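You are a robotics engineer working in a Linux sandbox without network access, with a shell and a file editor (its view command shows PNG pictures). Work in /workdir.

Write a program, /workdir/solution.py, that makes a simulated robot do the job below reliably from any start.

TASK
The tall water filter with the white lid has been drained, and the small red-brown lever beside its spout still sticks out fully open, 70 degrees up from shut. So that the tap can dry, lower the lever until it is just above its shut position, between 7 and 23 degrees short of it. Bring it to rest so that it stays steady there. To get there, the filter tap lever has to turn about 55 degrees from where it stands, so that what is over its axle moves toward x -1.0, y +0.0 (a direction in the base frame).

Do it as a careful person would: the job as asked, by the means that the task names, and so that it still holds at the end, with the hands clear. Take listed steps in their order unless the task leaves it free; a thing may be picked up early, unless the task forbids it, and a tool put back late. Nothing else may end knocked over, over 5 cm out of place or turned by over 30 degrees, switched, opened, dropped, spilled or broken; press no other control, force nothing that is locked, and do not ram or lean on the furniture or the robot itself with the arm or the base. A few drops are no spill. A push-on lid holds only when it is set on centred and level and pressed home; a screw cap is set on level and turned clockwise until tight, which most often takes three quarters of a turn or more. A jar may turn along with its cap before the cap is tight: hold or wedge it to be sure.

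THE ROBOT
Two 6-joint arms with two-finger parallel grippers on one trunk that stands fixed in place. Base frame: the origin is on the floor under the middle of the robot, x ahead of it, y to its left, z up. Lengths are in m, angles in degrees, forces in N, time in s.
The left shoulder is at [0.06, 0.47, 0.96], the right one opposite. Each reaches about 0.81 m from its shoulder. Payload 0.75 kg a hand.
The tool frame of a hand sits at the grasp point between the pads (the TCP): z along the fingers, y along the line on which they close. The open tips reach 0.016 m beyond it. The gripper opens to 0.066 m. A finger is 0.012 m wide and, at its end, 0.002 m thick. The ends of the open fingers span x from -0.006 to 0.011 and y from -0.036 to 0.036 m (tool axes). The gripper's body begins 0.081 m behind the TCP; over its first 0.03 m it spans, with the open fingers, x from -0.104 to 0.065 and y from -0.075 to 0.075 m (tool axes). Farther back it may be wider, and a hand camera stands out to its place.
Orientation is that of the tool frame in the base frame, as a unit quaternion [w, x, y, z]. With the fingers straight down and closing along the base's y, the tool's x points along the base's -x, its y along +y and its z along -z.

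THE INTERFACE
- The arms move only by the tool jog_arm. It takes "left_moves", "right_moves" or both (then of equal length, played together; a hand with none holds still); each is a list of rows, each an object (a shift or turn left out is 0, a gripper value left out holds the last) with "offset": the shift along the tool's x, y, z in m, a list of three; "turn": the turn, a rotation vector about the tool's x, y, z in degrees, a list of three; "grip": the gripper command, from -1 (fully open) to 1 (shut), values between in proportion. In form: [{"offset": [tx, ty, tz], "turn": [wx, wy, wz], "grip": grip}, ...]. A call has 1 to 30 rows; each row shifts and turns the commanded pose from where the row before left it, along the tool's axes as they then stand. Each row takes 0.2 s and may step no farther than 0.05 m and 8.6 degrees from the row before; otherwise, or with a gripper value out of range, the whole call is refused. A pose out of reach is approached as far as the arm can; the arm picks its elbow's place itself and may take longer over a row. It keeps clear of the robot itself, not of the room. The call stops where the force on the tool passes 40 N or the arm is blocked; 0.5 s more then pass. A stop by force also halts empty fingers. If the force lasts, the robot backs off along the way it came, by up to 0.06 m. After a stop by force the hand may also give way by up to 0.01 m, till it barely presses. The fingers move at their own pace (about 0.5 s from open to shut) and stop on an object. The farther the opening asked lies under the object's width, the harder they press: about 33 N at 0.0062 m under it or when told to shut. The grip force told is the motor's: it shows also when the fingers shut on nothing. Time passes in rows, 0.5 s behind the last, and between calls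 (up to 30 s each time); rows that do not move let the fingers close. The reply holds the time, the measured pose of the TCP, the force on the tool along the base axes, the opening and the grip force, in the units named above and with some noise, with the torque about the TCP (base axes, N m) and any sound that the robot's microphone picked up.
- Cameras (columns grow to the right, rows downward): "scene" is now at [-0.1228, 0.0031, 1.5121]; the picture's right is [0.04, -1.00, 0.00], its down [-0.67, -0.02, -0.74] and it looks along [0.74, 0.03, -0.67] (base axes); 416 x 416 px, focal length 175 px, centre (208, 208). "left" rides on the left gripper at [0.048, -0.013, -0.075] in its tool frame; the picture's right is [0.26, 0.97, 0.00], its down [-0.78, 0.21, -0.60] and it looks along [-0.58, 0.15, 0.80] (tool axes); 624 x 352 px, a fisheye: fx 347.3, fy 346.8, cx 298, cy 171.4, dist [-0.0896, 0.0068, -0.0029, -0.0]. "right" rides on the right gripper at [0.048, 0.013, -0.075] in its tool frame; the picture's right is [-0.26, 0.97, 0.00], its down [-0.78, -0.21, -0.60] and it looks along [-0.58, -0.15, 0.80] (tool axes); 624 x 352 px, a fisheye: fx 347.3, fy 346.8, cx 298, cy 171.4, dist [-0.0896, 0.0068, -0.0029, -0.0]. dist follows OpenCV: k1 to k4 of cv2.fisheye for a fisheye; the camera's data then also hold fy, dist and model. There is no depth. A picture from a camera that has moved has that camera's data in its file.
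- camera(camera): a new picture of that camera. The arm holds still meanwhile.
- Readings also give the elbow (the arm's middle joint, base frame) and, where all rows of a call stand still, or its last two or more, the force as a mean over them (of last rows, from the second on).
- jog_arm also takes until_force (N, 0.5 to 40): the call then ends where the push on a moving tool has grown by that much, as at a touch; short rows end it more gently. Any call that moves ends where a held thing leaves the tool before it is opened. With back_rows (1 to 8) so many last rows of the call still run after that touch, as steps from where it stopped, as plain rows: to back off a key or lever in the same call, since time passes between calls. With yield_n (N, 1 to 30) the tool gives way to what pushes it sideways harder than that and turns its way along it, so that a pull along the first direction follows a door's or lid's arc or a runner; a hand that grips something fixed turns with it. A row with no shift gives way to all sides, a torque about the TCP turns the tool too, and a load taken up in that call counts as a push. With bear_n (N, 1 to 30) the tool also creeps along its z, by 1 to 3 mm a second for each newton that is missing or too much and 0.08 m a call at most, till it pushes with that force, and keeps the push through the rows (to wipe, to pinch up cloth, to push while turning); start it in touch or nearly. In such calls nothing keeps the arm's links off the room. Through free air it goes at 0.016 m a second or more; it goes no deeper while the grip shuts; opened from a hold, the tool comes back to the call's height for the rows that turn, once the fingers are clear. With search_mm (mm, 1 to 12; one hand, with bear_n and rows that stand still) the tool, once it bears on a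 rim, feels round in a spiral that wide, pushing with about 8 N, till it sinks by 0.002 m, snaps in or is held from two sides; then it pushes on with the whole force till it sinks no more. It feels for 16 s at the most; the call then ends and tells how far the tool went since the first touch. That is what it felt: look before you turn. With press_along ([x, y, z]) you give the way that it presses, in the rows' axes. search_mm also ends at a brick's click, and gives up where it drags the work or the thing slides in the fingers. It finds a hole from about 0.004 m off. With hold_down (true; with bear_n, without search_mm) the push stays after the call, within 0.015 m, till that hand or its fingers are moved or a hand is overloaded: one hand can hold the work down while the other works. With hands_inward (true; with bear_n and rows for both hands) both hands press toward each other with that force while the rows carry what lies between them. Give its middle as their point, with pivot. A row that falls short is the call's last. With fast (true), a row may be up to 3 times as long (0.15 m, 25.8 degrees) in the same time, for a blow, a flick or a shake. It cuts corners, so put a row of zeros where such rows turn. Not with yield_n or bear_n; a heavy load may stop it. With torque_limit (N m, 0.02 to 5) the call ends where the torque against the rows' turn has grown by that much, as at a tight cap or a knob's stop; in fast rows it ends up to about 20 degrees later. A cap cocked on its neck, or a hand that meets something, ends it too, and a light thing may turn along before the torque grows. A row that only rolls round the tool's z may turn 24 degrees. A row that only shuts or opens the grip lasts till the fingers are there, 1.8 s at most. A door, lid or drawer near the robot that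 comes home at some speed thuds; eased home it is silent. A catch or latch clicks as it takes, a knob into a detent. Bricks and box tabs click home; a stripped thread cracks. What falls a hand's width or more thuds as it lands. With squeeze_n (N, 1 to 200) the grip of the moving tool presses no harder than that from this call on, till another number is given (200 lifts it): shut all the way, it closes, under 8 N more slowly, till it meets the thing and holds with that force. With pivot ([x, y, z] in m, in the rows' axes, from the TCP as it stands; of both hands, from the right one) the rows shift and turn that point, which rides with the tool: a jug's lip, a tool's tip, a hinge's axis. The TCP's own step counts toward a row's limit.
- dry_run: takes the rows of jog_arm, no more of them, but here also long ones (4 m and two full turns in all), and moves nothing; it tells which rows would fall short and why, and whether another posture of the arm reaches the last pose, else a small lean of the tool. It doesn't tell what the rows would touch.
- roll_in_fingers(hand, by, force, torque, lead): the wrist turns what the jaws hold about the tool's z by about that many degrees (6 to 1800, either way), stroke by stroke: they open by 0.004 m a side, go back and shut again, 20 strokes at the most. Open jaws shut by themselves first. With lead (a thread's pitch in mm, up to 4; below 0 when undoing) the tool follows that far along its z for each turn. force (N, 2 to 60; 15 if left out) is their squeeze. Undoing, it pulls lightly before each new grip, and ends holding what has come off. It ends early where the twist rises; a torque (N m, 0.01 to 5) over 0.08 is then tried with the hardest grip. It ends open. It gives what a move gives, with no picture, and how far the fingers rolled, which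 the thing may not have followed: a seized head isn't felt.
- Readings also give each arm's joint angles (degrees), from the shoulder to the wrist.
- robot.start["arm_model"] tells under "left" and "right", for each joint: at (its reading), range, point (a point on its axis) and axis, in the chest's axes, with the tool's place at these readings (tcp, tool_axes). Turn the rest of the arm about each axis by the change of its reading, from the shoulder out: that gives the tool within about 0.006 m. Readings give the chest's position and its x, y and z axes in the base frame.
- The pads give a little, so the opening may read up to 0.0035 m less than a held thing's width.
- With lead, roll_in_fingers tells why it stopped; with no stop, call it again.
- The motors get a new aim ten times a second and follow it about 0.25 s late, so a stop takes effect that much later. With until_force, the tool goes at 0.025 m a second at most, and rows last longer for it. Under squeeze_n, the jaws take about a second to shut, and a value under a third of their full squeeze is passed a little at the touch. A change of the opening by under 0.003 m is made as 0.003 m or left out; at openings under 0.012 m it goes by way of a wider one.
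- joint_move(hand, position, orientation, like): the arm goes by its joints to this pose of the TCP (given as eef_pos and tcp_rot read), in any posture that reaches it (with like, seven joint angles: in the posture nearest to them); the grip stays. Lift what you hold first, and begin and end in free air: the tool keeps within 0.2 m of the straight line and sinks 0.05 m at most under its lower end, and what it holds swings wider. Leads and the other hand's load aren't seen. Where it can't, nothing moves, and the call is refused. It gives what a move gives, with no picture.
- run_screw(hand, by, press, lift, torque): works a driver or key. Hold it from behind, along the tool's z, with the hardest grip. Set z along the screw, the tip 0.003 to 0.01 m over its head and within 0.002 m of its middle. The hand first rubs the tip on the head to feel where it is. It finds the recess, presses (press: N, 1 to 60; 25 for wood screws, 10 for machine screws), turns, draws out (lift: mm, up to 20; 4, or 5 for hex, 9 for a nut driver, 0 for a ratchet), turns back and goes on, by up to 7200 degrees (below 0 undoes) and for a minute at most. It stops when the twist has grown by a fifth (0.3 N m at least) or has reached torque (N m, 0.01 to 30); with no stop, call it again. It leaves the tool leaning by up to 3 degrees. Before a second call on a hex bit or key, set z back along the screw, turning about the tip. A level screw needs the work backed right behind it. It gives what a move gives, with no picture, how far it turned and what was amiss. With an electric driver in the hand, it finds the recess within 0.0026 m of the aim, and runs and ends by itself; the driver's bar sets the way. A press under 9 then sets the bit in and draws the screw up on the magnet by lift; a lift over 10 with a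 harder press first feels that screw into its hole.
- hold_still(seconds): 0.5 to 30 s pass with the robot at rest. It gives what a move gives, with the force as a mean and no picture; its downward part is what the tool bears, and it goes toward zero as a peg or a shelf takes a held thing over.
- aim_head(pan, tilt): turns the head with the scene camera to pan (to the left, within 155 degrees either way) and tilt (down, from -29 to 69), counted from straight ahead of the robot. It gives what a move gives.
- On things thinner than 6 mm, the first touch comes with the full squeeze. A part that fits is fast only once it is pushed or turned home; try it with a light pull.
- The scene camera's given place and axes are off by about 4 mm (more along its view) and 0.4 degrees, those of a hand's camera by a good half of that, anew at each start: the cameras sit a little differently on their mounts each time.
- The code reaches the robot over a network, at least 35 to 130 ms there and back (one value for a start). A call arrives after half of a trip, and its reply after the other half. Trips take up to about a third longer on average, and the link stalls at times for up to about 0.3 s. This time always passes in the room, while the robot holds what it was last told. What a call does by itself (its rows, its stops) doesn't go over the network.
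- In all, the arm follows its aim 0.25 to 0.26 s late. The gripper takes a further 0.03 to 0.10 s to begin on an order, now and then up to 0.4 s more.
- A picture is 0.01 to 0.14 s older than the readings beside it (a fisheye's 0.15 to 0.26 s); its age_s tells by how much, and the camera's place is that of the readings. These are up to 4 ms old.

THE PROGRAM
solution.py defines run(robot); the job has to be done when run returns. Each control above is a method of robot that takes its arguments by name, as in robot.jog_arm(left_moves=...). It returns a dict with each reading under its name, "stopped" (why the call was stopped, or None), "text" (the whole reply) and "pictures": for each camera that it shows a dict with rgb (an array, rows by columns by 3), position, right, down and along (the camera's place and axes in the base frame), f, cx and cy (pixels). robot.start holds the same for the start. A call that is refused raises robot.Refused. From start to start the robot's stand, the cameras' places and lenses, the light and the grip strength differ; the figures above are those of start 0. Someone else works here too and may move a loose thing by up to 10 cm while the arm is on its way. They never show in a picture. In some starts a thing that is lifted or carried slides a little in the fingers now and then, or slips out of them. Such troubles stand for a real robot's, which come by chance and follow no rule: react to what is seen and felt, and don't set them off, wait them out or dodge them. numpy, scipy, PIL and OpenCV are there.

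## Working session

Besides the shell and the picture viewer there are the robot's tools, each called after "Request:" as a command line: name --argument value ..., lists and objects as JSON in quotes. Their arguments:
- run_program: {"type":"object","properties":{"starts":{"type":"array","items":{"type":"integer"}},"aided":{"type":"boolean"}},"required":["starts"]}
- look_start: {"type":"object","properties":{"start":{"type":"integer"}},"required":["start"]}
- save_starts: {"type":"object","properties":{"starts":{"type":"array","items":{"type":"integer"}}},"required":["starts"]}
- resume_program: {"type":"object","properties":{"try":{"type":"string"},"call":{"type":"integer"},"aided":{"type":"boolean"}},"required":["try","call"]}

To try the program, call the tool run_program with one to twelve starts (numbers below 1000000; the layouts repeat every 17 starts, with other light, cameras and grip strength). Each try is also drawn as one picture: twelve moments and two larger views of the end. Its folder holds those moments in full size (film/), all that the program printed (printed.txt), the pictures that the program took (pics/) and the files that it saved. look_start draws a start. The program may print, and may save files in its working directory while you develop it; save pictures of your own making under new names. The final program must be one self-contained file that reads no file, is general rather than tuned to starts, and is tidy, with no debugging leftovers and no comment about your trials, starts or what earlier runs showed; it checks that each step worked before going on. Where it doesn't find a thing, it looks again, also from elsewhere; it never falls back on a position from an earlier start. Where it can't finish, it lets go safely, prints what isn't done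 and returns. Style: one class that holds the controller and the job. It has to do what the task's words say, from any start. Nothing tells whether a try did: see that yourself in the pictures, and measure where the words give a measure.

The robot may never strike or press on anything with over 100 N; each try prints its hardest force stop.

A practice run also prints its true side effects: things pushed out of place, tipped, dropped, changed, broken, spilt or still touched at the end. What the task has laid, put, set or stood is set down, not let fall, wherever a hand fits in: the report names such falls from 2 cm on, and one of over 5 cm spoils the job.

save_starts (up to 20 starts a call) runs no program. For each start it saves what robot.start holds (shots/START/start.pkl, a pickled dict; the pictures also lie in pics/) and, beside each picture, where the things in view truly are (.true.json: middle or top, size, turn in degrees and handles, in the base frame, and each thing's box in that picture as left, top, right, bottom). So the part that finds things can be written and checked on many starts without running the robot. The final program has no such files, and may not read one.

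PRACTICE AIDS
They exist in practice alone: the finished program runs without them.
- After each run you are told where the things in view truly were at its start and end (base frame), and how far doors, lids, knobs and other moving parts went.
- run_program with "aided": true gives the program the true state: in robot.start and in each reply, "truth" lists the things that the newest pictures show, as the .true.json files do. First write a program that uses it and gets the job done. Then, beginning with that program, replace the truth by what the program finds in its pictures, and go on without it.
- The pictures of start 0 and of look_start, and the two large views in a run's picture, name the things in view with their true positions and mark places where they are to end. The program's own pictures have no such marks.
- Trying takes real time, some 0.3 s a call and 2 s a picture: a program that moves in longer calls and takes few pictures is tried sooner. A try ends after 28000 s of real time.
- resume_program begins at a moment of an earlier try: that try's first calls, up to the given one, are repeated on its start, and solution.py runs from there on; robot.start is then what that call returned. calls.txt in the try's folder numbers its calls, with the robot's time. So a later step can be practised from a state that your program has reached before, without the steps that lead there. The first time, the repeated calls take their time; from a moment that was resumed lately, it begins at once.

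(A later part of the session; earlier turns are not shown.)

```bash
cd /workdir && cmp dev/core.py solution.py && echo same && wc -l solution.py && cat solution.py
```

```text
same
595 solution.py
"""Lower the water filter's tap lever until it rests just above its shut position.

The head camera gives a line of sight to the lever, and the right hand's camera finds it on that
line. The hand then looks along the axle, where a model of the lever, fitted to its outline, gives
its place and angle. The shut fingertips push it round in ever smaller steps, with a look after
each. Last, the angle is measured again with the hand clear, and corrected if need be.

Lengths are in m and angles in degrees; the lever's angle is counted up from shut.
A step that does not work raises RuntimeError; the hand then backs off and begins anew.
"""
from collections import namedtuple
from contextlib import suppress

import cv2
import numpy as np
from scipy.ndimage import map_coordinates
from scipy.optimize import least_squares
from scipy.spatial.transform import Rotation

# The job.
OUT = np.array([-1.0, 0.0, 0.0])  # what is over the axle moves this way as the lever is lowered
UP = np.array([0.0, 0.0, 1.0])
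AXLE = np.cross(OUT, UP)
OPEN, LOWEST, HIGHEST = 70.0, 7.0, 23.0
GOAL = (LOWEST + HIGHEST) / 2
GOOD_ENOUGH = 4.5  # a measured angle this near the goal leaves room for the error of measuring

# The lever is a bent tube. Its centre line is given as (out from the axle, along the axle) from
# the hub: the point of the axle abreast of the part that gets pushed.
TUBE_RADIUS = 0.0058
CENTRE_LINE = np.array([[0.0, 0.0214], [0.0, 0.0123], [0.0034, 0.008], [0.0443, -0.0022]])
MIDDLE = 0.02  # from the axle to the middle of the lever's outline

# The hand works level, from the side of the lever that faces away from the spout, and is rolled
# so that its camera looks slightly down along the axle.
WORK_YAWS = (55, 62, 50, 58)  # one for each attempt, so that each sees the lever from elsewhere
LIFT_YAW = 78  # reaches into the gap between the lever and the filter
ROLL = -45
PUSHER = np.array([0.0, 0.0, 0.004])  # the point of the shut fingers that goes round the hub
PUSH_RADIUS = 0.037
TOUCH, CLEAR = 24, 44  # this far round from the lever, the pusher touches it or is clear of it
REACH = 0.58  # how far ahead of the robot a thing to be worked on is first sought
LOOKOUT = np.array([0.42, -0.32, 1.11])  # in the free air before the right shoulder
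LOOKOUT_ZONE = LOOKOUT + [[0, -0.06, -0.06], [0, 0.22, 0.14]]
WRIST_UP = [10, -15, 135, -50, -45, -95]  # joint angles of the posture for level work
JOINTS = [0, 1, 3, 4, 5, 6]  # the six of the seven readings that move

Lever = namedtuple("Lever", "hub angle quality")


def unit(v):
    return v / np.linalg.norm(v, axis=-1, keepdims=True)


def turn(degrees):
    """The matrix of a rotation vector."""
    return Rotation.from_rotvec(degrees, degrees=True).as_matrix()


def turn_between(a, b):
    """The rotation vector from the axes a to the axes b, along a's axes."""
    return Rotation.from_matrix(a.T @ b).as_rotvec(degrees=True)


def radial(angle):
    """The direction from the axle at an angle up from straight down."""
    return np.sin(np.radians(angle)) * OUT - np.cos(np.radians(angle)) * UP


def level_axes(yaw):
    """Tool axes with level fingers that point this far to the left of the way to the tap."""
    z = turn(yaw * UP) @ -OUT
    return np.stack([np.cross(z, UP), -UP, z], axis=1) @ turn([0, 0, ROLL])


def straight_rows(start, end, stride):
    """Rows for a straight, even move from one pose to another."""
    shift, spin = end[0] - start[0], turn_between(start[1], end[1])
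    count = int(np.ceil(max(np.linalg.norm(shift) / stride, np.linalg.norm(spin) / 6, 1)))
    return [{"offset": ((start[1] @ turn(spin * i / count)).T @ shift / count).tolist(),
             "turn": (spin / count).tolist()} for i in range(count)]


def camera_axes(picture):
    return np.stack([picture["right"], picture["down"], picture["along"]], axis=1)


def lens_stretch(picture, off_axis):
    return np.polyval([*picture["dist"][::-1], 1.0], off_axis ** 2)


def to_rays(picture, pixels):
    """The directions, in the base frame, in which pixels look."""
    focal = [picture["f"], picture.get("fy", picture["f"])]
    xy = (np.atleast_2d(pixels) - [picture["cx"], picture["cy"]]) / focal
    if picture.get("model") == "fisheye":
        off_axis = radius = np.maximum(np.hypot(*xy.T), 1e-9)
        for _ in range(8):
            off_axis = radius / lens_stretch(picture, off_axis)
        xy = xy * (np.tan(np.minimum(off_axis, 1.5)) / radius)[:, None]
    return unit(np.c_[xy, np.ones(len(xy))]) @ camera_axes(picture).T


def to_pixels(picture, points):
    """Where a hand camera sees points."""
    local = (points - picture["position"]) @ camera_axes(picture)
    radius = np.maximum(np.hypot(local[..., 0], local[..., 1]), 1e-9)
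    off_axis = np.arctan2(radius, local[..., 2])
    scale = off_axis * lens_stretch(picture, off_axis) / radius
    focal = [picture["f"], picture["fy"]]
    return local[..., :2] * scale[..., None] * focal + [picture["cx"], picture["cy"]]


def sample(image, pixels):
    return map_coordinates(image, [pixels[..., 1], pixels[..., 0]], order=1, mode="nearest")


def disc(size):
    return cv2.getStructuringElement(cv2.MORPH_ELLIPSE, (int(size) | 1,) * 2)


def redness(rgb, blur):
    """High on red-brown at any brightness; low on grey, pink, tan and orange."""
    r, g, b = np.moveaxis(cv2.GaussianBlur(rgb.astype(np.float32), (0, 0), blur) + 8, 2, 0)
    red, yellow = np.log(r / g), np.log(g / b)
    return red - 1.2 * np.maximum(0, yellow - 0.45 * red)


def red_specks(picture):
    """Lines of sight to small dark red things on light grey in a head picture, best first."""
    red = redness(picture["rgb"], 0.5)
    light = np.log(picture["rgb"].mean(axis=2) + 8)
    light -= np.median(light)
    mask = cv2.morphologyEx(red, cv2.MORPH_TOPHAT, disc(7)) > 0.17
    count, labels, stats, centres = cv2.connectedComponentsWithStats(mask.astype(np.uint8))
    found = []
    for i in range(1, count):
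        if not 5 <= stats[i, cv2.CC_STAT_AREA] <= 90:
            continue
        speck = (labels == i).astype(np.uint8)
        ground = cv2.dilate(speck, disc(11)) > cv2.dilate(speck, disc(5))
        tint, shade = np.median(red[ground]), np.median(light[ground])
        redder = min(np.percentile(red[speck > 0], 75) - tint, 0.4)
        darker = np.clip(shade - np.median(light[speck > 0]), 0.02, 0.5)
        clutter = np.subtract(*np.percentile(red[ground], [80, 20]))
        score = redder * darker * np.exp(2 * min(shade, 0)) / (0.04 + clutter + abs(tint) / 2)
        found.append((score, to_rays(picture, centres[i])[0]))
    return [ray for _, ray in sorted(found, key=lambda item: -item[0])]


def finger_outlines(opening, length):
    """For each finger, four corners in the tool frame of its end as the hand's camera sees it."""
    corners = np.array([[0.005, 0.001, 0.016], [0.005, 0, 0.016], [-0.005, 0, 0.016],
                        [-0.005, 0, 0.016]])
    corners[[0, 3]] += length * np.array([[0.224, 0.358, -1], [-0.369, 0.1, -1]])
    corners[:, 1] += opening / 2
    return corners * [1, -1, 1], corners


def hidden_parts(picture, place, axes, opening):
    """A mask of a hand picture's border and of what the fingers cover."""
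    knuckle = np.array([[0.0185, 0.01, -0.039], [0.0185, 0.04, -0.039], [0, 0.04, -0.05],
                        [0, 0, -0.05]]) + [0, opening / 2, 0]
    mask = np.ones(picture["rgb"].shape[:2], np.uint8)
    mask[1:-1, 1:-1] = 0
    for corners in (*finger_outlines(opening, 0.055), knuckle):
        cv2.fillPoly(mask, [to_pixels(picture, place + corners @ axes.T).astype(np.int32)], 1)
    return cv2.dilate(mask, disc(15)) > 0


def outline(rgb, blob, hidden):
    """Points on a blob's edge, to a fraction of a pixel, where nothing hides the edge."""
    contours, _ = cv2.findContours(blob, cv2.RETR_EXTERNAL, cv2.CHAIN_APPROX_NONE)
    points = max(contours, key=len)[:, 0]
    points = points[~hidden[points[:, 1], points[:, 0]]]
    slope = np.gradient(cv2.GaussianBlur(blob.astype(np.float32), (0, 0), 2))
    outward = -unit(np.stack([sample(slope[1], points), sample(slope[0], points)], axis=1) + 1e-9)
    steps = np.linspace(-2.5, 3.5, 13)
    across = points[:, None] + steps[:, None] * outward[:, None]
    colours = np.stack([sample(rgb[..., c].astype(float), across) for c in range(3)], axis=2)
    colours -= colours[:, -2:].mean(axis=1, keepdims=True)
    inner = colours[:, :2].mean(axis=1, keepdims=True)
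    share = np.clip((colours * inner).sum(axis=2) / np.maximum((inner ** 2).sum(axis=2), 1), 0, 1)
    return points + (steps[0] + 0.5 * (share.sum(axis=1, keepdims=True) - 0.5)) * outward


def lever_rings(eye, hub, angle, tilt):
    """Rings round the lever's centre line, from the eye: the outline is the hull of neighbours."""
    line = hub - eye + CENTRE_LINE @ [radial(angle), AXLE] @ turn(tilt).T
    facing = unit(np.array([line[1] - line[0], line[1], line[2], line[3] - line[2]]))
    u = unit(np.cross(facing, UP + 0.5 * OUT))[:, None]
    v = np.cross(facing[:, None], u)
    around = np.linspace(0, 2 * np.pi, 20, endpoint=False)[:, None]
    return line[:, None] + TUBE_RADIUS * (np.cos(around) * u + np.sin(around) * v)


def outside_by(points, corners):
    """How far flat points lie outside the convex hull of corners; below zero inside it."""
    hull = corners[cv2.convexHull(corners.astype(np.float32), returnPoints=False)[:, 0]]
    sides = np.roll(hull, -1, axis=0) - hull
    normals = unit(np.c_[sides[:, 1], -sides[:, 0]])
    return (points @ normals.T - (hull * normals).sum(axis=1)).max(axis=1)


def fit_lever(picture, edge, guess, spread):
    """The lever that fits the edge points best, with its hub about spread from the guess.

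    The unknowns x are the hub's shift in mm, the angle, and two small tilts of the axle.
    The quality is the share of the outline that fits, lessened as the fit strays from the guess.
    """
    eye, rays = picture["position"], to_rays(picture, edge)
    ahead = unit(rays.mean(axis=0))
    side = unit(np.cross(ahead, UP))

    def flat(vectors):
        local = vectors @ np.stack([side, np.cross(ahead, side), ahead], axis=1)
        return picture["f"] * local[..., :2] / np.maximum(local[..., 2:], 1e-3)

    def rings(x):
        return lever_rings(eye, guess.hub + x[:3] / 1000, x[3], x[4] * OUT + x[5] * UP)

    def misses(x):
        seen = flat(rings(x))
        return np.min([outside_by(points, np.vstack(seen[i:i + 2])) for i in range(3)], axis=0)

    def costs(x, slack):
        miss = misses(x)
        soft = np.sign(miss) * np.sqrt(70 * np.log1p((miss / slack) ** 2) / len(miss))
        return np.r_[soft, x[:3] / (1000 * spread), x[4:] / 2.5]

    points = flat(rays)
    x = np.array([0, 0, 0, guess.angle, 0, 0], float)
    if spread > 0.01:
        middle = guess.hub + MIDDLE * radial(guess.angle) - eye
        x[:3] = 1000 * (np.linalg.norm(middle) * ahead - middle)
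    for slack in (6.0, 2.0, 0.7):
        x = least_squares(costs, x, args=(slack,), ftol=1e-4, max_nfev=30).x
    hull = cv2.convexHull(to_pixels(picture, eye + np.vstack(rings(x))).astype(np.int32))
    rim = cv2.polylines(np.zeros(picture["hidden"].shape, np.uint8), [hull], True, 1)
    share = np.sum(np.abs(misses(x)) < 1) / max(len(points), rim[~picture["hidden"]].sum())
    stray = np.r_[x[:3] / (5000 * spread), (x[3] - guess.angle) / 60, x[4:] / 30]
    return Lever(guess.hub + x[:3] / 1000, x[3], share * np.exp(-stray @ stray))


def levers_in(picture, guess, spread):
    """A fitted lever for each red-brown blob that is about where and as large as guessed."""
    middle = guess.hub + MIDDLE * radial(guess.angle)
    pixels_per_m = picture["f"] / np.linalg.norm(middle - picture["position"])
    width = 2 * TUBE_RADIUS * pixels_per_m
    where = to_pixels(picture, middle)
    red = redness(picture["rgb"], 0.8)
    found = []
    for level in (0.27, 0.33, 0.4, 0.48, 0.58):
        mask = cv2.morphologyEx((red > level).astype(np.uint8), cv2.MORPH_OPEN, disc(3))
        mask = cv2.morphologyEx(mask, cv2.MORPH_CLOSE, disc(0.15 * width))
        mask = cv2.morphologyEx(mask, cv2.MORPH_OPEN, disc(0.35 * width))
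        count, labels, stats, centres = cv2.connectedComponentsWithStats(mask)
        for i in range(1, count):
            near = np.linalg.norm(centres[i] - where) < (MIDDLE + 2.5 * spread) * pixels_per_m
            if near and 0.8 < stats[i, cv2.CC_STAT_AREA] / width ** 2 < 9:
                edge = outline(picture["rgb"], (labels == i).astype(np.uint8), picture["hidden"])
                if len(edge) > 2 * width:
                    found.append(fit_lever(picture, edge, guess, spread))
    return found


class TapJob:
    """The right arm's controller and the job."""

    def __init__(self, robot):
        self.robot = robot
        self.state = robot.start
        self.model = robot.start["arm_model"]["right"]
        self.command = self.joints()
        self.lag = np.zeros((2, 6))  # command minus joint angle, after falling and after rising
        self.work = level_axes(WORK_YAWS[0])
        first = robot.start["pictures"]["right"]
        place, axes = self.pose()
        self.eye = axes.T @ (first["position"] - place)  # the camera's place and axes on the tool
        self.eye_axes = axes.T @ camera_axes(first)
        self.brightest = first["rgb"].max(axis=2)  # over many views, only the fingers stay dark
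        self.lever = None
        self.zero = None  # the fitted angle of the shut lever

    # The arm.

    def pose(self, hand="right"):
        w, x, y, z = self.state[hand + "_tcp_rot"]
        return np.array(self.state[hand + "_eef_pos"]), Rotation.from_quat([x, y, z, w]).as_matrix()

    def forward(self, joints):
        """The tool's pose at these joint angles."""
        place = np.array(self.state["chest position"], float)
        axes = np.array(self.state["chest axes"], float).T
        for j, angle in zip(JOINTS, joints):
            step = turn(unit(np.array(self.model["axis"][j])) * (angle - self.model["at"][j]))
            place = place + axes @ (np.eye(3) - step) @ self.model["point"][j]
            axes = axes @ step
        tool = Rotation.from_matrix(axes @ np.array(self.model["tool_axes"]).T).as_matrix()
        return place + axes @ self.model["tcp"], tool

    def inverse(self, place, axes, near):
        """The joint angles for a pose, in the posture of the given ones."""
        def miss(joints):
            at, turned = self.forward(joints)
            return np.r_[1000 * (at - place), 3 * turn_between(axes, turned)]

        fit = least_squares(miss, near, max_nfev=60)
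        if np.abs(fit.fun).max() > 1:
            raise RuntimeError("the right hand does not reach that far")
        return fit.x

    def joints(self):
        """The joint angles; the pose tells them more finely than their own readings."""
        return self.inverse(*self.pose(), np.array(self.state["right_joint angles"])[JOINTS])

    def jog(self, rows, hand="right"):
        rows = rows + [{"offset": [0, 0, 0]}]
        for first in range(0, len(rows), 30):
            self.state = self.robot.jog_arm(**{hand + "_moves": rows[first:first + 30]})
            if self.state["stopped"]:
                self.command = self.joints()
                raise RuntimeError(f"the {hand} arm was stopped: {self.state['stopped']}")

    def drive(self, *legs):
        """Take the joint command through legs of (joint angles, stride)."""
        rows, command = [], self.command
        for goal, stride in legs:
            rows += straight_rows(self.forward(command), self.forward(goal), stride)
            command = goal
        self.jog(rows)
        self.command = command

    def swing(self, place, axes):
        """Go by the joints, through free air, into the posture with the wrist bent up."""
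        joints = self.inverse(place, axes, WRIST_UP)
        x, y, z, w = Rotation.from_matrix(axes).as_quat()
        for _ in range(4):
            with suppress(self.robot.Refused):  # nothing has moved then, so it is safe to ask again
                self.state = self.robot.joint_move(hand="right", position=place.tolist(),
                                                   orientation=[w, x, y, z],
                                                   like=np.insert(joints, 2, 0).tolist())
                break
        if self.state["stopped"] or np.abs(self.joints() - joints).max() > 10:
            self.command = self.joints()
            raise RuntimeError("the right arm did not get to its lookout")
        self.command = joints

    def learn_lag(self):
        """Rock every joint a little to see how far friction holds it behind its command."""
        rock = np.array([1.5, 2.5, -2.5, 2.0, 2.0, 2.0])
        middle = self.command
        for way in (1, -1, 1):
            self.drive((middle + way * rock, 0.01))
            self.lag[(way * rock > 0).astype(int), range(6)] = self.command - self.joints()

    def move(self, place, axes, stride):
        """A straight move that first takes up each joint's lag, and so ends on the spot."""
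        start = self.joints()
        end = self.inverse(place, axes, start)
        which = (end > start).astype(int), np.arange(6)
        sag = self.lag.mean(axis=0)
        lead = (self.lag[which] - sag) * np.where(np.abs(end - start) > 0.04, 1.0, 0.7)
        self.drive((start + sag + 0.85 * lead, 0.045), (end + sag + lead, stride))
        now = self.joints()
        moved = (now - start) * np.sign(end - start) > 0.15
        self.lag[which] += 0.4 * moved * (self.command - now - self.lag[which])
        if np.linalg.norm(self.pose()[0] - place) > 0.04:
            raise RuntimeError("the right hand did not get where it was sent")

    def grip(self, value):
        """Open (-1) or shut (1) the empty fingers."""
        for _ in range(3):
            if abs(self.state["right_opening"] - 0.033 * (1 - value)) < 0.004:
                return
            self.jog([{"grip": value}] * 4)
        raise RuntimeError("the fingers do not follow")

    # Seeing.

    def picture(self):
        """A picture from the hand, with its calibrated place and a mask of what is hidden."""
        picture = dict(self.robot.camera(camera="right")["pictures"]["right"])
        place, axes = self.pose()
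        opening = self.state["right_opening"]
        picture["position"] = place + axes @ self.eye
        picture["hidden"] = hidden_parts(picture, place, axes, opening)
        if opening > 0.06:
            self.brightest = np.maximum(self.brightest, picture["rgb"].max(axis=2))
        return picture

    def calibrate(self):
        """Find the camera's true place on the hand from the dark outline of the open fingertips."""
        lens = dict(self.robot.start["pictures"]["right"], position=np.zeros(3))
        lens["right"], lens["down"], lens["along"] = self.eye_axes.T
        eye, points, outward = self.eye, [], []
        for way, corners in zip((1, -1), finger_outlines(self.state["right_opening"], 0.025)):
            for a, b in zip(corners, corners[1:]):
                dx, dy = unit(to_pixels(lens, b - eye) - to_pixels(lens, a - eye))
                points += list(np.linspace(a, b, 12)[1:-1])
                outward += [[way * dy, -way * dx]] * 10
        light = np.log(cv2.GaussianBlur(self.brightest.astype(np.float32), (0, 0), 1) + 20)
        grid = np.mgrid[-7:8, -7:8, -7:8].reshape(3, -1).T
        for pitch, reach in ((0.002, 5.0), (0.0004, 1.5)):
            eyes = eye + pitch * grid
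            pixels = to_pixels(lens, np.array(points) - eyes[:, None])
            step = reach * np.array(outward)
            contrast = np.tanh(3 * (sample(light, pixels + step) - sample(light, pixels - step)))
            eye = eyes[contrast.mean(axis=1).argmax()]
        if contrast.mean(axis=1).max() < 0.4:
            raise RuntimeError("the fingertips are not to be made out")
        self.eye = eye

    def see(self, guess, spread, least=0.25):
        """The lever as it is now, within about spread of the guess."""
        for _ in range(2):
            found = levers_in(self.picture(), guess, spread)
            best = max(found, key=lambda lever: lever.quality, default=None)
            if best and best.quality > least:
                return best
        raise RuntimeError("the lever is not where it was")

    def sightings(self, pan, tilt):
        """The head camera's place, and its lines of sight to what may be the lever."""
        self.state = self.robot.aim_head(pan=pan, tilt=tilt)
        picture = self.robot.camera(camera="scene")["pictures"]["scene"]
        rays = [ray for ray in red_specks(picture)
                if abs(ray[1]) < 0.6 * ray[0] and -1.2 * ray[0] < ray[2] < -0.15 * ray[0]]
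        return picture["position"], rays[:2]

    def find(self):
        """Find the lever on a line of sight from the head, with the hand's camera as second eye."""
        angle = OPEN if self.zero is None else self.lever.angle
        for pan, tilt, yaw, rise in ((0, 33, 45, 0.05), (-15, 28, 38, 0.08), (15, 38, 52, 0.02)):
            head, rays = self.sightings(pan, tilt)
            for ray in rays:
                spot = head + ray * (REACH - head[0]) / ray[0]
                self.move(np.clip(spot + [0, -0.28, rise], *LOOKOUT_ZONE), level_axes(yaw), 0.04)
                guess = Lever(spot - MIDDLE * radial(angle), angle, 0)
                found = []
                for lever in levers_in(self.picture(), guess, 0.06):
                    sight = lever.hub + MIDDLE * radial(lever.angle) - head
                    off = sight - (sight @ ray) * ray
                    quality = lever.quality * np.exp(-off @ off / 0.1 ** 2)
                    found.append(Lever(lever.hub - off, lever.angle, quality))
                best = max(found, key=lambda lever: lever.quality, default=None)
                if best and best.quality > 0.25:
                    return best
        raise RuntimeError("the lever was not found")

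    def view_from(self, distance):
        """Bring the camera to this distance beside the lever, with the lever between the tips."""
        sight = self.eye_axes @ unit(np.array([0.0, -0.25, 1.0]))
        middle = self.lever.hub + MIDDLE * radial(45)
        self.move(middle - self.work @ (self.eye + distance * sight), self.work, 0.025)

    def measure(self):
        """Measure the lever with the hand clear of it, always from the same point of view."""
        for _ in range(3):
            aimed_at = self.lever.hub
            self.view_from(0.16)
            self.grip(-1)
            self.lever = self.see(self.lever, 0.02, least=0.45)
            if np.linalg.norm(self.lever.hub - aimed_at) < 0.015:
                return
        raise RuntimeError("the lever does not stay in one place")

    def angle(self):
        return self.lever.angle - self.zero

    # The job.

    def prepare(self):
        """Clear the head camera's view, and bring the open right hand to its lookout."""
        place, axes = self.pose("left")
        if place[1] < 0.3:
            aside = np.array([0.28, 0.35, place[2]])
            self.jog(straight_rows((place, axes), (aside, axes), 0.04), "left")
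        self.grip(-1)
        if self.joints()[4] > 0:  # the wrist is still bent down: it turns over well to the side
            slanting = turn([0, -40, 0]) @ np.diag([-1, 1, -1])
            self.move(LOOKOUT + [-0.02, -0.08, 0.03], slanting, 0.04)
            self.swing(LOOKOUT, level_axes(45))
        else:
            self.move(LOOKOUT, level_axes(45), 0.04)

    def inspect(self):
        """Come up beside the lever in steps, and measure it from close by."""
        self.view_from(0.27)
        self.learn_lag()
        self.lever = self.see(self.lever, 0.04)
        self.view_from(0.2)
        self.lever = self.see(self.lever, 0.02)
        self.calibrate()
        self.measure()
        if self.zero is None:
            if abs(self.lever.angle - OPEN) > 20:
                raise RuntimeError("what was found does not stand like the open lever")
            self.zero = self.lever.angle - OPEN

    def pusher_angle(self):
        place, axes = self.pose()
        arm = place + axes @ PUSHER - self.lever.hub
        return np.degrees(np.arctan2(arm @ OUT, -arm @ UP))

    def pusher_to(self, angle, back=0.0, stride=0.01):
        """Put the pusher on its circle round the hub, or this far back from there."""
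        point = self.lever.hub + PUSH_RADIUS * radial(angle)
        self.move(point - self.work @ (PUSHER + [0, 0, back]), self.work, stride)

    def lower(self):
        """Push the lever down to the goal, each step by less than half of what is left."""
        self.grip(1)
        self.pusher_to(self.lever.angle + CLEAR, back=0.03)
        self.lever = self.see(self.lever, 0.005)
        aim = self.lever.angle + CLEAR
        self.pusher_to(aim)
        for _ in range(25):
            shortfall = np.clip(self.pusher_angle() - aim, 0, 1.5)
            step = np.clip(0.4 * (self.angle() - GOAL), 2, 12)
            aim = self.pusher_angle() - shortfall - step
            self.pusher_to(aim, stride=0.003)
            expected = min(self.lever.angle, self.pusher_angle() - TOUCH)
            seen = self.see(self.lever._replace(angle=expected), 0.003)
            self.lever = self.lever._replace(angle=seen.angle)
            if self.angle() < GOAL + 3.5:  # too high is more easily mended than too low
                break
            if aim < self.lever.angle + TOUCH / 4:
                raise RuntimeError("the lever does not follow the fingers")
        self.pusher_to(self.lever.angle + CLEAR)
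        self.pusher_to(self.lever.angle + CLEAR, back=0.05)

    def lift(self):
        """Hook the fingertips behind a lever that is too low, and draw it up past the goal."""
        lowering, self.work = self.work, level_axes(LIFT_YAW)
        self.view_from(0.2)
        self.lever = self.see(self.lever, 0.02)
        self.measure()
        self.grip(1)
        behind, top = self.lever.angle - TOUCH - 4, self.zero + HIGHEST + 5
        self.pusher_to(behind, back=0.03)
        self.lever = self.see(self.lever, 0.005)
        self.pusher_to(behind, back=0.004, stride=0.004)
        self.pusher_to(top - TOUCH, back=0.004, stride=0.003)
        self.pusher_to(top - TOUCH - 8, back=0.06)
        self.lever = self.lever._replace(angle=top)
        self.work = lowering
        self.view_from(0.2)

    def adjust(self):
        """Move the lever until two measures, some seconds apart, show it at rest near the goal."""
        for _ in range(6):
            before = self.angle()
            if before > GOAL + GOOD_ENOUGH:
                self.lower()
            elif before < GOAL - GOOD_ENOUGH:
                self.lift()
            else:
                self.state = self.robot.hold_still(seconds=3)
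            self.measure()
            near = max(abs(before - GOAL), abs(self.angle() - GOAL)) <= GOOD_ENOUGH
            if near and abs(self.angle() - before) < 2:
                return
        raise RuntimeError("the lever does not come to rest near the goal")

    def back_off(self):
        """Draw the hand straight back, clear of the lever and the filter."""
        try:
            place, axes = self.pose()
            if place[0] > LOOKOUT[0] + 0.03:
                self.move(place - 0.1 * axes[:, 2], axes, 0.02)
        except (RuntimeError, self.robot.Refused) as trouble:
            print(f"The hand could not back off fully: {trouble}.")

    def run(self):
        for yaw in WORK_YAWS:
            self.work = level_axes(yaw)
            try:
                self.prepare()
                self.lever = self.find()
                self.inspect()
                self.adjust()
                print(f"Done: the lever rests {self.angle():.0f} degrees short of shut.")
                return
            except (RuntimeError, self.robot.Refused) as trouble:
                print(f"Backing off: {trouble}.")
            finally:
                self.back_off()
        last = "untouched" if self.zero is None else f"last seen at {self.angle():.0f} degrees"
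        print(f"Not done: the lever ({last}) is not known to rest "
              f"{LOWEST:.0f} to {HIGHEST:.0f} degrees short of shut.")


def run(robot):
    TapJob(robot).run()
```

```bash
cd /workdir && ls runs | tail -15 && ls runs/016_start22017
```

```text
015_start1003
015_start11183
015_start9147
016_start20009
016_start21013
016_start22017
016_start23021
016_start24025
016_start25029
016_start26033
016_start27037
016_start28041
016_start29045
016_start30049
016_start31053
calls.txt
film
film.png
pics
printed.txt
solution.py
```

View /workdir/runs/016_start22017/film.png

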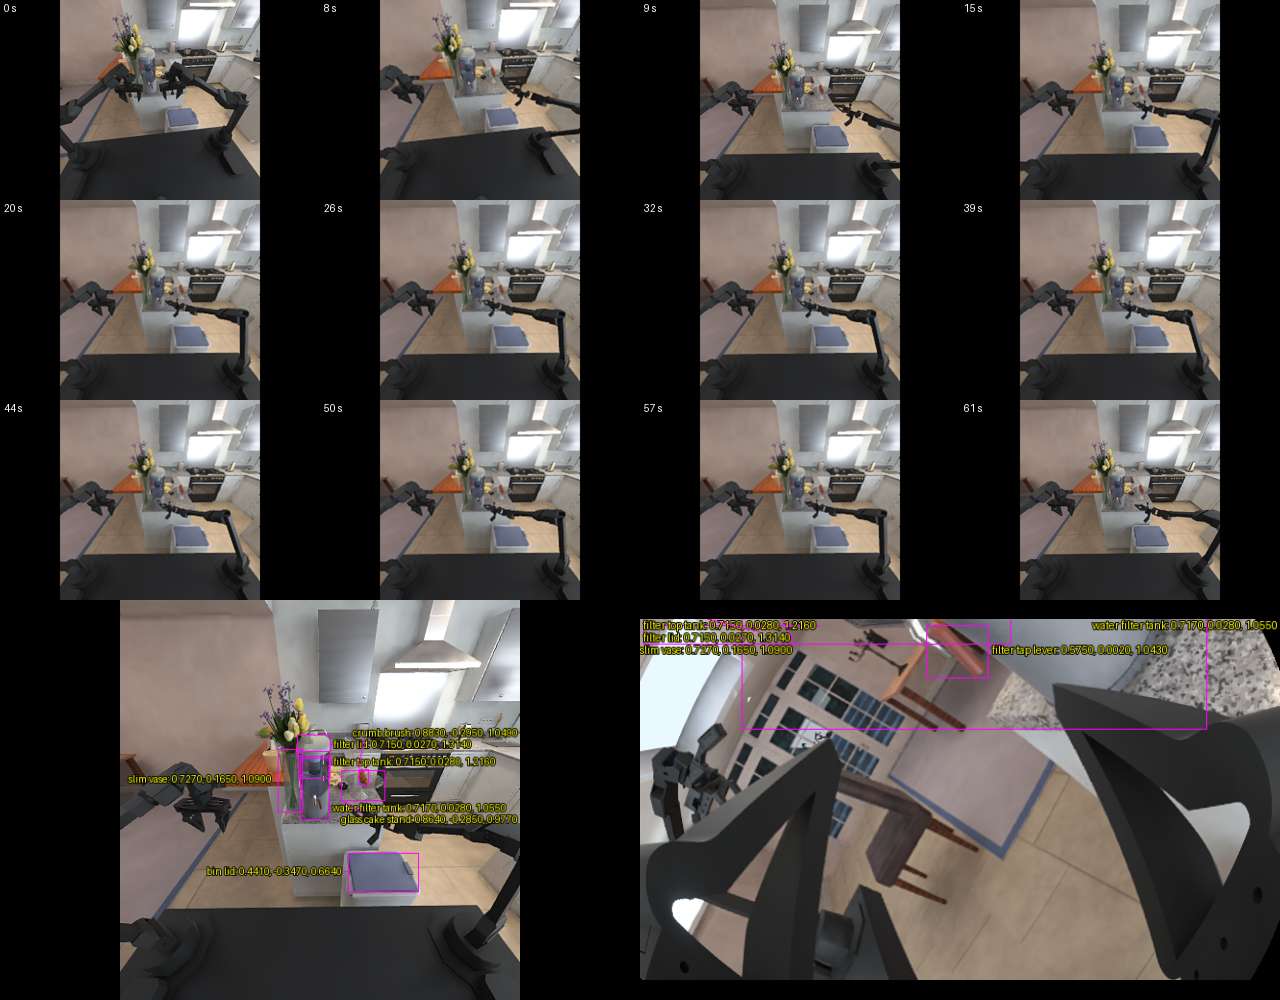

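```bash
cd /workdir && for d in runs/016_*; do cmp -s $d/solution.py solution.py && s=same || s=DIFF; echo "$d $s: $(cat $d/printed.txt | tr '\n' '|')"; done
```

```text
runs/016_start20009 same: Done: the lever rests 17 degrees short of shut.|
runs/016_start21013 same: Done: the lever rests 15 degrees short of shut.|
runs/016_start22017 same: Done: the lever rests 14 degrees short of shut.|
runs/016_start23021 same: Done: the lever rests 16 degrees short of shut.|
runs/016_start24025 same: Done: the lever rests 16 degrees short of shut.|
runs/016_start25029 same: Done: the lever rests 14 degrees short of shut.|
runs/016_start26033 same: Done: the lever rests 17 degrees short of shut.|
runs/016_start27037 same: Done: the lever rests 15 degrees short of shut.|
runs/016_start28041 same: Done: the lever rests 15 degrees short of shut.|
runs/016_start29045 same: Done: the lever rests 15 degrees short of shut.|
runs/016_start30049 same: Done: the lever rests 18 degrees short of shut.|
runs/016_start31053 same: Done: the lever rests 14 degrees short of shut.|
```

Request:
run_program --starts '[410007,421118,432229,443340,454451,465562,476673,487784,498895,510006,521117,532228]' --aided false

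```text
start 410007: the program ran to its end; ended at 59 s after 45 calls; force stops 0; side effects: none; picture: runs/017_start410007/film.png
truly, at the start (base frame, m): filter tap lever middle [0.564, 0.052, 1.055], turned to 70.0 degrees (shut 0.0, open 70.0)
truly, at the end (base frame, m): filter tap lever middle [0.574, 0.052, 1.043], turned to 15.8 degrees (shut 0.0, open 70.0); water filter tank middle [0.717, 0.078, 1.055], turned -90.0 degrees; filter top tank middle [0.715, 0.078, 1.216], turned -90.0 degrees; filter lid middle [0.715, 0.077, 1.314], turned -90.0 degrees; slim vase middle [0.727, 0.215, 1.09], turned -90.0 degrees; glass cake stand middle [0.864, -0.235, 0.977], turned -90.0 degrees; bin lid middle [0.441, -0.297, 0.664], turned to -0.0 degrees (shut 0.0, open 100.0); crumb brush middle [0.883, -0.245, 1.049], turned -1.0 degrees
truly, parts that move: filter tap lever turns from 0 (shut) to 70 (open) degrees: 70 at the start, 15.8 to 70 on the way, 15.8 at the end; bin lid turns from 0 (shut) to 100 (open) degrees: -0 at the start, -0 to -0 on the way, -0 at the end
Done: the lever rests 17 degrees short of shut.

start 421118: the program ran to its end; ended at 58 s after 43 calls; force stops 0; side effects: none; picture: runs/017_start421118/film.png
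truly, at the start (base frame, m): filter tap lever middle [0.564, 0.052, 1.055], turned to 70.0 degrees (shut 0.0, open 70.0); slim vase middle [0.727, 0.215, 1.09], turned -90.0 degrees
truly, at the end (base frame, m): filter tap lever middle [0.574, 0.052, 1.043], turned to 15.2 degrees (shut 0.0, open 70.0); water filter tank middle [0.717, 0.078, 1.055], turned -90.0 degrees; filter top tank middle [0.715, 0.078, 1.216], turned -90.0 degrees; filter lid middle [0.715, 0.077, 1.314], turned -90.0 degrees; slim vase middle [0.727, 0.215, 1.09], turned -90.0 degrees; glass cake stand middle [0.864, -0.235, 0.977], turned -90.0 degrees; crumb brush middle [0.883, -0.245, 1.049], turned -1.0 degrees; bin lid middle [0.441, -0.297, 0.664], turned to -0.0 degrees (shut 0.0, open 100.0)
truly, parts that move: filter tap lever turns from 0 (shut) to 70 (open) degrees: 70 at the start, 15.2 to 70 on the way, 15.2 at the end; bin lid turns from 0 (shut) to 100 (open) degrees: -0 at the start, -0 to -0 on the way, -0 at the end
Done: the lever rests 15 degrees short of shut.

start 432229: the program ran to its end; ended at 65 s after 47 calls; force stops 0; side effects: none; picture: runs/017_start432229/film.png
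truly, at the start (base frame, m): filter tap lever middle [0.564, 0.052, 1.055], turned to 70.0 degrees (shut 0.0, open 70.0)
truly, at the end (base frame, m): filter tap lever middle [0.575, 0.052, 1.043], turned to 14.6 degrees (shut 0.0, open 70.0); water filter tank middle [0.717, 0.078, 1.055], turned -90.0 degrees; filter top tank middle [0.715, 0.078, 1.216], turned -90.0 degrees; filter lid middle [0.715, 0.077, 1.314], turned -90.0 degrees; slim vase middle [0.727, 0.215, 1.09], turned -90.0 degrees; glass cake stand middle [0.864, -0.235, 0.977], turned -90.0 degrees; bin lid middle [0.441, -0.297, 0.664], turned to -0.0 degrees (shut 0.0, open 100.0); crumb brush middle [0.883, -0.245, 1.049], turned -1.0 degrees
truly, parts that move: filter tap lever turns from 0 (shut) to 70 (open) degrees: 70 at the start, 14.6 to 70 on the way, 14.6 at the end; bin lid turns from 0 (shut) to 100 (open) degrees: -0 at the start, -0 to -0 on the way, -0 at the end
Done: the lever rests 16 degrees short of shut.

start 443340: the program ran to its end; ended at 57 s after 43 calls; force stops 0; side effects: none; picture: runs/017_start443340/film.png
truly, at the start (base frame, m): filter tap lever middle [0.564, 0.002, 1.055], turned to 70.0 degrees (shut 0.0, open 70.0)
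truly, at the end (base frame, m): filter tap lever middle [0.575, 0.002, 1.043], turned to 14.3 degrees (shut 0.0, open 70.0); water filter tank middle [0.717, 0.028, 1.055], turned -90.0 degrees; filter top tank middle [0.715, 0.028, 1.216], turned -90.0 degrees; filter lid middle [0.715, 0.027, 1.314], turned -90.0 degrees; slim vase middle [0.727, 0.165, 1.09], turned -90.0 degrees; glass cake stand middle [0.864, -0.285, 0.977], turned -90.0 degrees; bin lid middle [0.441, -0.347, 0.664], turned to -0.0 degrees (shut 0.0, open 100.0); crumb brush middle [0.883, -0.295, 1.049], turned -1.0 degrees
truly, parts that move: filter tap lever turns from 0 (shut) to 70 (open) degrees: 70 at the start, 14.3 to 70 on the way, 14.3 at the end; bin lid turns from 0 (shut) to 100 (open) degrees: -0 at the start, -0 to -0 on the way, -0 at the end
Done: the lever rests 16 degrees short of shut.

start 454451: the program ran to its end; ended at 59 s after 43 calls; force stops 0; side effects: none; picture: runs/017_start454451/film.png
truly, at the start (base frame, m): filter tap lever middle [0.564, 0.052, 1.055], turned to 70.0 degrees (shut 0.0, open 70.0); slim vase middle [0.727, 0.215, 1.09], turned -90.0 degrees
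truly, at the end (base frame, m): filter tap lever middle [0.575, 0.052, 1.043], turned to 14.1 degrees (shut 0.0, open 70.0); water filter tank middle [0.717, 0.078, 1.055], turned -90.0 degrees; filter top tank middle [0.715, 0.078, 1.216], turned -90.0 degrees; filter lid middle [0.715, 0.077, 1.314], turned -90.0 degrees; slim vase middle [0.727, 0.215, 1.09], turned -90.0 degrees; glass cake stand middle [0.864, -0.235, 0.977], turned -90.0 degrees; bin lid middle [0.441, -0.297, 0.664], turned to -0.0 degrees (shut 0.0, open 100.0); crumb brush middle [0.883, -0.245, 1.049], turned -1.0 degrees
truly, parts that move: filter tap lever turns from 0 (shut) to 70 (open) degrees: 70 at the start, 14.1 to 70 on the way, 14.1 at the end; bin lid turns from 0 (shut) to 100 (open) degrees: -0 at the start, -0 to -0 on the way, -0 at the end
Done: the lever rests 15 degrees short of shut.

start 465562: the program ran to its end; ended at 62 s after 45 calls; force stops 0; side effects: none; picture: runs/017_start465562/film.png
truly, at the start (base frame, m): filter tap lever middle [0.564, -0.048, 1.055], turned to 70.0 degrees (shut 0.0, open 70.0)
truly, at the end (base frame, m): filter tap lever middle [0.575, -0.048, 1.043], turned to 12.5 degrees (shut 0.0, open 70.0); water filter tank middle [0.717, -0.022, 1.055], turned -90.0 degrees; filter top tank middle [0.715, -0.022, 1.216], turned -90.0 degrees; filter lid middle [0.715, -0.023, 1.314], turned -90.0 degrees; slim vase middle [0.727, 0.115, 1.09], turned -90.0 degrees; glass cake stand middle [0.864, -0.335, 0.977], turned -90.0 degrees; bin lid middle [0.441, -0.397, 0.664], turned to -0.0 degrees (shut 0.0, open 100.0); crumb brush middle [0.883, -0.345, 1.049], turned -1.0 degrees
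truly, parts that move: filter tap lever turns from 0 (shut) to 70 (open) degrees: 70 at the start, 12.5 to 70 on the way, 12.5 at the end; bin lid turns from 0 (shut) to 100 (open) degrees: -0 at the start, -0 to -0 on the way, -0 at the end
Done: the lever rests 14 degrees short of shut.

start 476673: the program ran to its end; ended at 62 s after 47 calls; force stops 0; side effects: none; picture: runs/017_start476673/film.png
truly, at the start (base frame, m): filter tap lever middle [0.564, 0.002, 1.055], turned to 70.0 degrees (shut 0.0, open 70.0)
truly, at the end (base frame, m): filter tap lever middle [0.575, 0.002, 1.043], turned to 14.5 degrees (shut 0.0, open 70.0); water filter tank middle [0.717, 0.028, 1.055], turned -90.0 degrees; filter top tank middle [0.715, 0.028, 1.216], turned -90.0 degrees; filter lid middle [0.715, 0.027, 1.314], turned -90.0 degrees; slim vase middle [0.727, 0.165, 1.09], turned -90.0 degrees; glass cake stand middle [0.864, -0.285, 0.977], turned -90.0 degrees; bin lid middle [0.441, -0.347, 0.664], turned to -0.0 degrees (shut 0.0, open 100.0); crumb brush middle [0.883, -0.295, 1.049], turned -1.0 degrees
truly, parts that move: filter tap lever turns from 0 (shut) to 70 (open) degrees: 70 at the start, 14.5 to 70 on the way, 14.5 at the end; bin lid turns from 0 (shut) to 100 (open) degrees: -0 at the start, -0 to -0 on the way, -0 at the end
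Done: the lever rests 14 degrees short of shut.

start 487784: the program ran to its end; ended at 59 s after 45 calls; force stops 0; side effects: none; picture: runs/017_start487784/film.png
truly, at the start (base frame, m): filter tap lever middle [0.564, -0.048, 1.055], turned to 70.0 degrees (shut 0.0, open 70.0)
truly, at the end (base frame, m): filter tap lever middle [0.575, -0.048, 1.043], turned to 14.2 degrees (shut 0.0, open 70.0); water filter tank middle [0.717, -0.022, 1.055], turned -90.0 degrees; filter top tank middle [0.715, -0.022, 1.216], turned -90.0 degrees; filter lid middle [0.715, -0.023, 1.314], turned -90.0 degrees; slim vase middle [0.727, 0.115, 1.09], turned -90.0 degrees; glass cake stand middle [0.864, -0.335, 0.977], turned -90.0 degrees; bin lid middle [0.441, -0.397, 0.664], turned to -0.0 degrees (shut 0.0, open 100.0); crumb brush middle [0.883, -0.345, 1.049], turned -1.0 degrees
truly, parts that move: filter tap lever turns from 0 (shut) to 70 (open) degrees: 70 at the start, 14.2 to 70 on the way, 14.2 at the end; bin lid turns from 0 (shut) to 100 (open) degrees: -0 at the start, -0 to -0 on the way, -0 at the end
Done: the lever rests 15 degrees short of shut.

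start 498895: the program ran to its end; ended at 63 s after 43 calls; force stops 0; side effects: none; picture: runs/017_start498895/film.png
truly, at the start (base frame, m): filter tap lever middle [0.564, 0.002, 1.055], turned to 70.0 degrees (shut 0.0, open 70.0)
truly, at the end (base frame, m): filter tap lever middle [0.574, 0.002, 1.043], turned to 15.3 degrees (shut 0.0, open 70.0); water filter tank middle [0.717, 0.028, 1.055], turned -90.0 degrees; filter top tank middle [0.715, 0.028, 1.216], turned -90.0 degrees; filter lid middle [0.715, 0.027, 1.314], turned -90.0 degrees; slim vase middle [0.727, 0.165, 1.09], turned -90.0 degrees; glass cake stand middle [0.864, -0.285, 0.977], turned -90.0 degrees; bin lid middle [0.441, -0.347, 0.664], turned to -0.0 degrees (shut 0.0, open 100.0); crumb brush middle [0.883, -0.295, 1.049], turned -1.0 degrees
truly, parts that move: filter tap lever turns from 0 (shut) to 70 (open) degrees: 70 at the start, 15.3 to 70 on the way, 15.3 at the end; bin lid turns from 0 (shut) to 100 (open) degrees: -0 at the start, -0 to -0 on the way, -0 at the end
Done: the lever rests 15 degrees short of shut.

start 510006: the program ran to its end; ended at 59 s after 45 calls; force stops 0; side effects: none; picture: runs/017_start510006/film.png
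truly, at the start (base frame, m): filter tap lever middle [0.564, -0.048, 1.055], turned to 70.0 degrees (shut 0.0, open 70.0)
truly, at the end (base frame, m): filter tap lever middle [0.574, -0.048, 1.043], turned to 15.2 degrees (shut 0.0, open 70.0); water filter tank middle [0.717, -0.022, 1.055], turned -90.0 degrees; filter top tank middle [0.715, -0.022, 1.216], turned -90.0 degrees; filter lid middle [0.715, -0.023, 1.314], turned -90.0 degrees; slim vase middle [0.727, 0.115, 1.09], turned -90.0 degrees; glass cake stand middle [0.864, -0.335, 0.977], turned -90.0 degrees; bin lid middle [0.441, -0.397, 0.664], turned to -0.0 degrees (shut 0.0, open 100.0); crumb brush middle [0.883, -0.345, 1.049], turned -1.0 degrees
truly, parts that move: filter tap lever turns from 0 (shut) to 70 (open) degrees: 70 at the start, 15.2 to 70 on the way, 15.2 at the end; bin lid turns from 0 (shut) to 100 (open) degrees: -0 at the start, -0 to -0 on the way, -0 at the end
Done: the lever rests 15 degrees short of shut.

start 521117: the program ran to its end; ended at 60 s after 47 calls; force stops 0; side effects: none; picture: runs/017_start521117/film.png
truly, at the start (base frame, m): filter tap lever middle [0.564, 0.002, 1.055], turned to 70.0 degrees (shut 0.0, open 70.0)
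truly, at the end (base frame, m): filter tap lever middle [0.574, 0.002, 1.043], turned to 14.9 degrees (shut 0.0, open 70.0); water filter tank middle [0.717, 0.028, 1.055], turned -90.0 degrees; filter top tank middle [0.715, 0.028, 1.216], turned -90.0 degrees; filter lid middle [0.715, 0.027, 1.314], turned -90.0 degrees; slim vase middle [0.727, 0.165, 1.09], turned -90.0 degrees; glass cake stand middle [0.864, -0.285, 0.977], turned -90.0 degrees; bin lid middle [0.441, -0.347, 0.664], turned to -0.0 degrees (shut 0.0, open 100.0); crumb brush middle [0.883, -0.295, 1.049], turned -1.0 degrees
truly, parts that move: filter tap lever turns from 0 (shut) to 70 (open) degrees: 70 at the start, 14.9 to 70 on the way, 14.9 at the end; bin lid turns from 0 (shut) to 100 (open) degrees: -0 at the start, -0 to -0 on the way, -0 at the end
Done: the lever rests 17 degrees short of shut.

start 532228: the program ran to its end; ended at 61 s after 45 calls; force stops 0; side effects: none; picture: runs/017_start532228/film.png
truly, at the start (base frame, m): filter tap lever middle [0.564, 0.052, 1.055], turned to 70.0 degrees (shut 0.0, open 70.0); slim vase middle [0.727, 0.215, 1.09], turned -90.0 degrees
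truly, at the end (base frame, m): filter tap lever middle [0.575, 0.052, 1.043], turned to 14.0 degrees (shut 0.0, open 70.0); water filter tank middle [0.717, 0.078, 1.055], turned -90.0 degrees; filter top tank middle [0.715, 0.078, 1.216], turned -90.0 degrees; filter lid middle [0.715, 0.077, 1.314], turned -90.0 degrees; slim vase middle [0.727, 0.215, 1.09], turned -90.0 degrees; glass cake stand middle [0.864, -0.235, 0.977], turned -90.0 degrees; bin lid middle [0.441, -0.297, 0.664], turned to -0.0 degrees (shut 0.0, open 100.0); crumb brush middle [0.883, -0.245, 1.049], turned -1.0 degrees
truly, parts that move: filter tap lever turns from 0 (shut) to 70 (open) degrees: 70 at the start, 14 to 70 on the way, 14 at the end; bin lid turns from 0 (shut) to 100 (open) degrees: -0 at the start, -0 to -0 on the way, -0 at the end
Done: the lever rests 17 degrees short of shut.
```

View /workdir/runs/017_start465562/film.png

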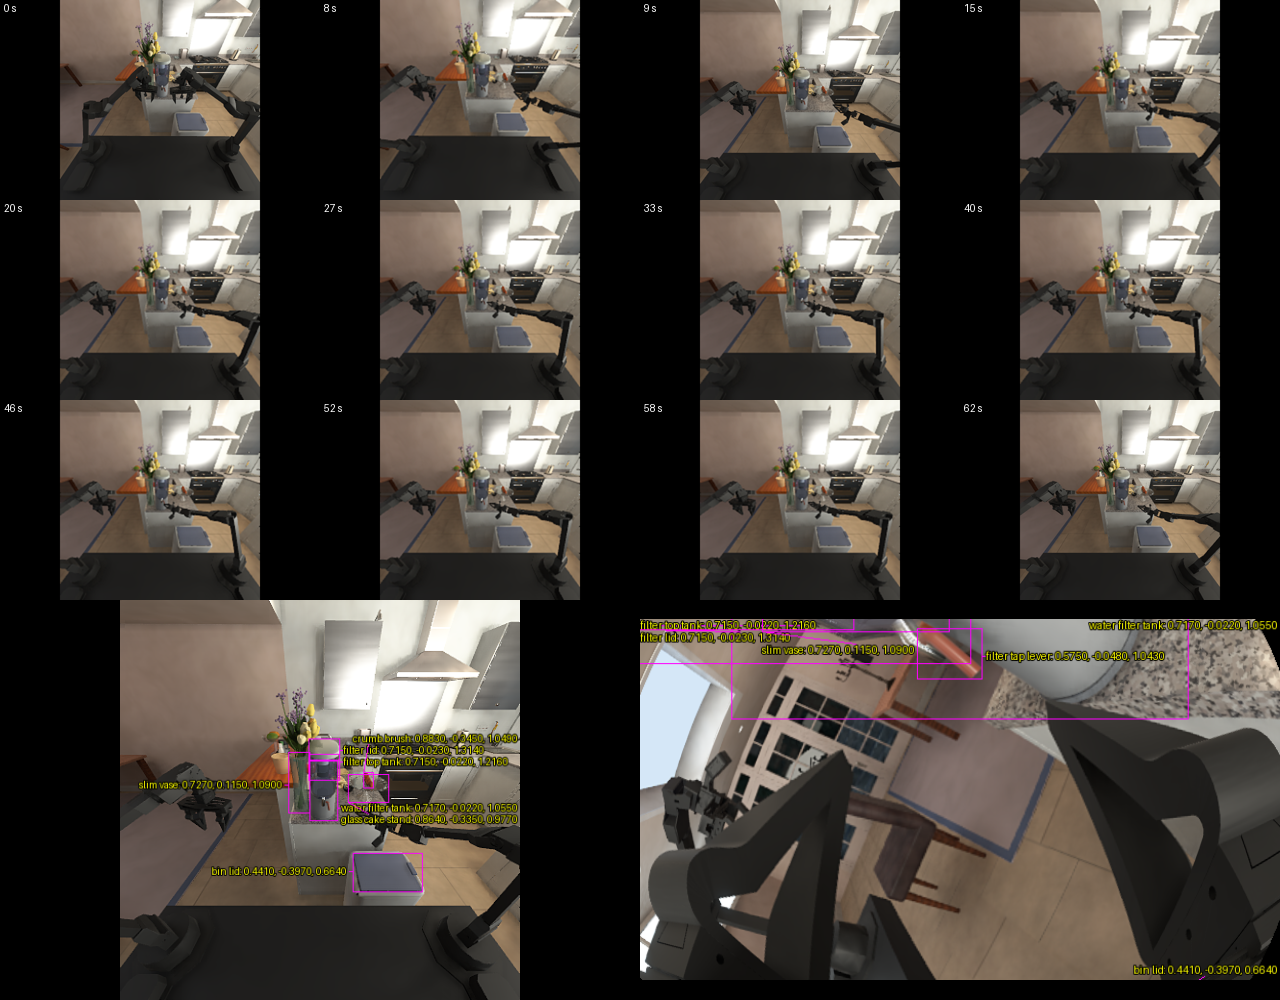

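```bash
cd /workdir && for d in runs/017_*; do cmp -s $d/solution.py solution.py && echo -n "same " || echo -n "DIFF "; done; echo; grep -nE "open\(|truth|pickle|imwrite|np\.load|np\.save" solution.py; echo "no file/truth use above = ok"
```

```text
same same same same same same same same same same same same 
no file/truth use above = ok
```

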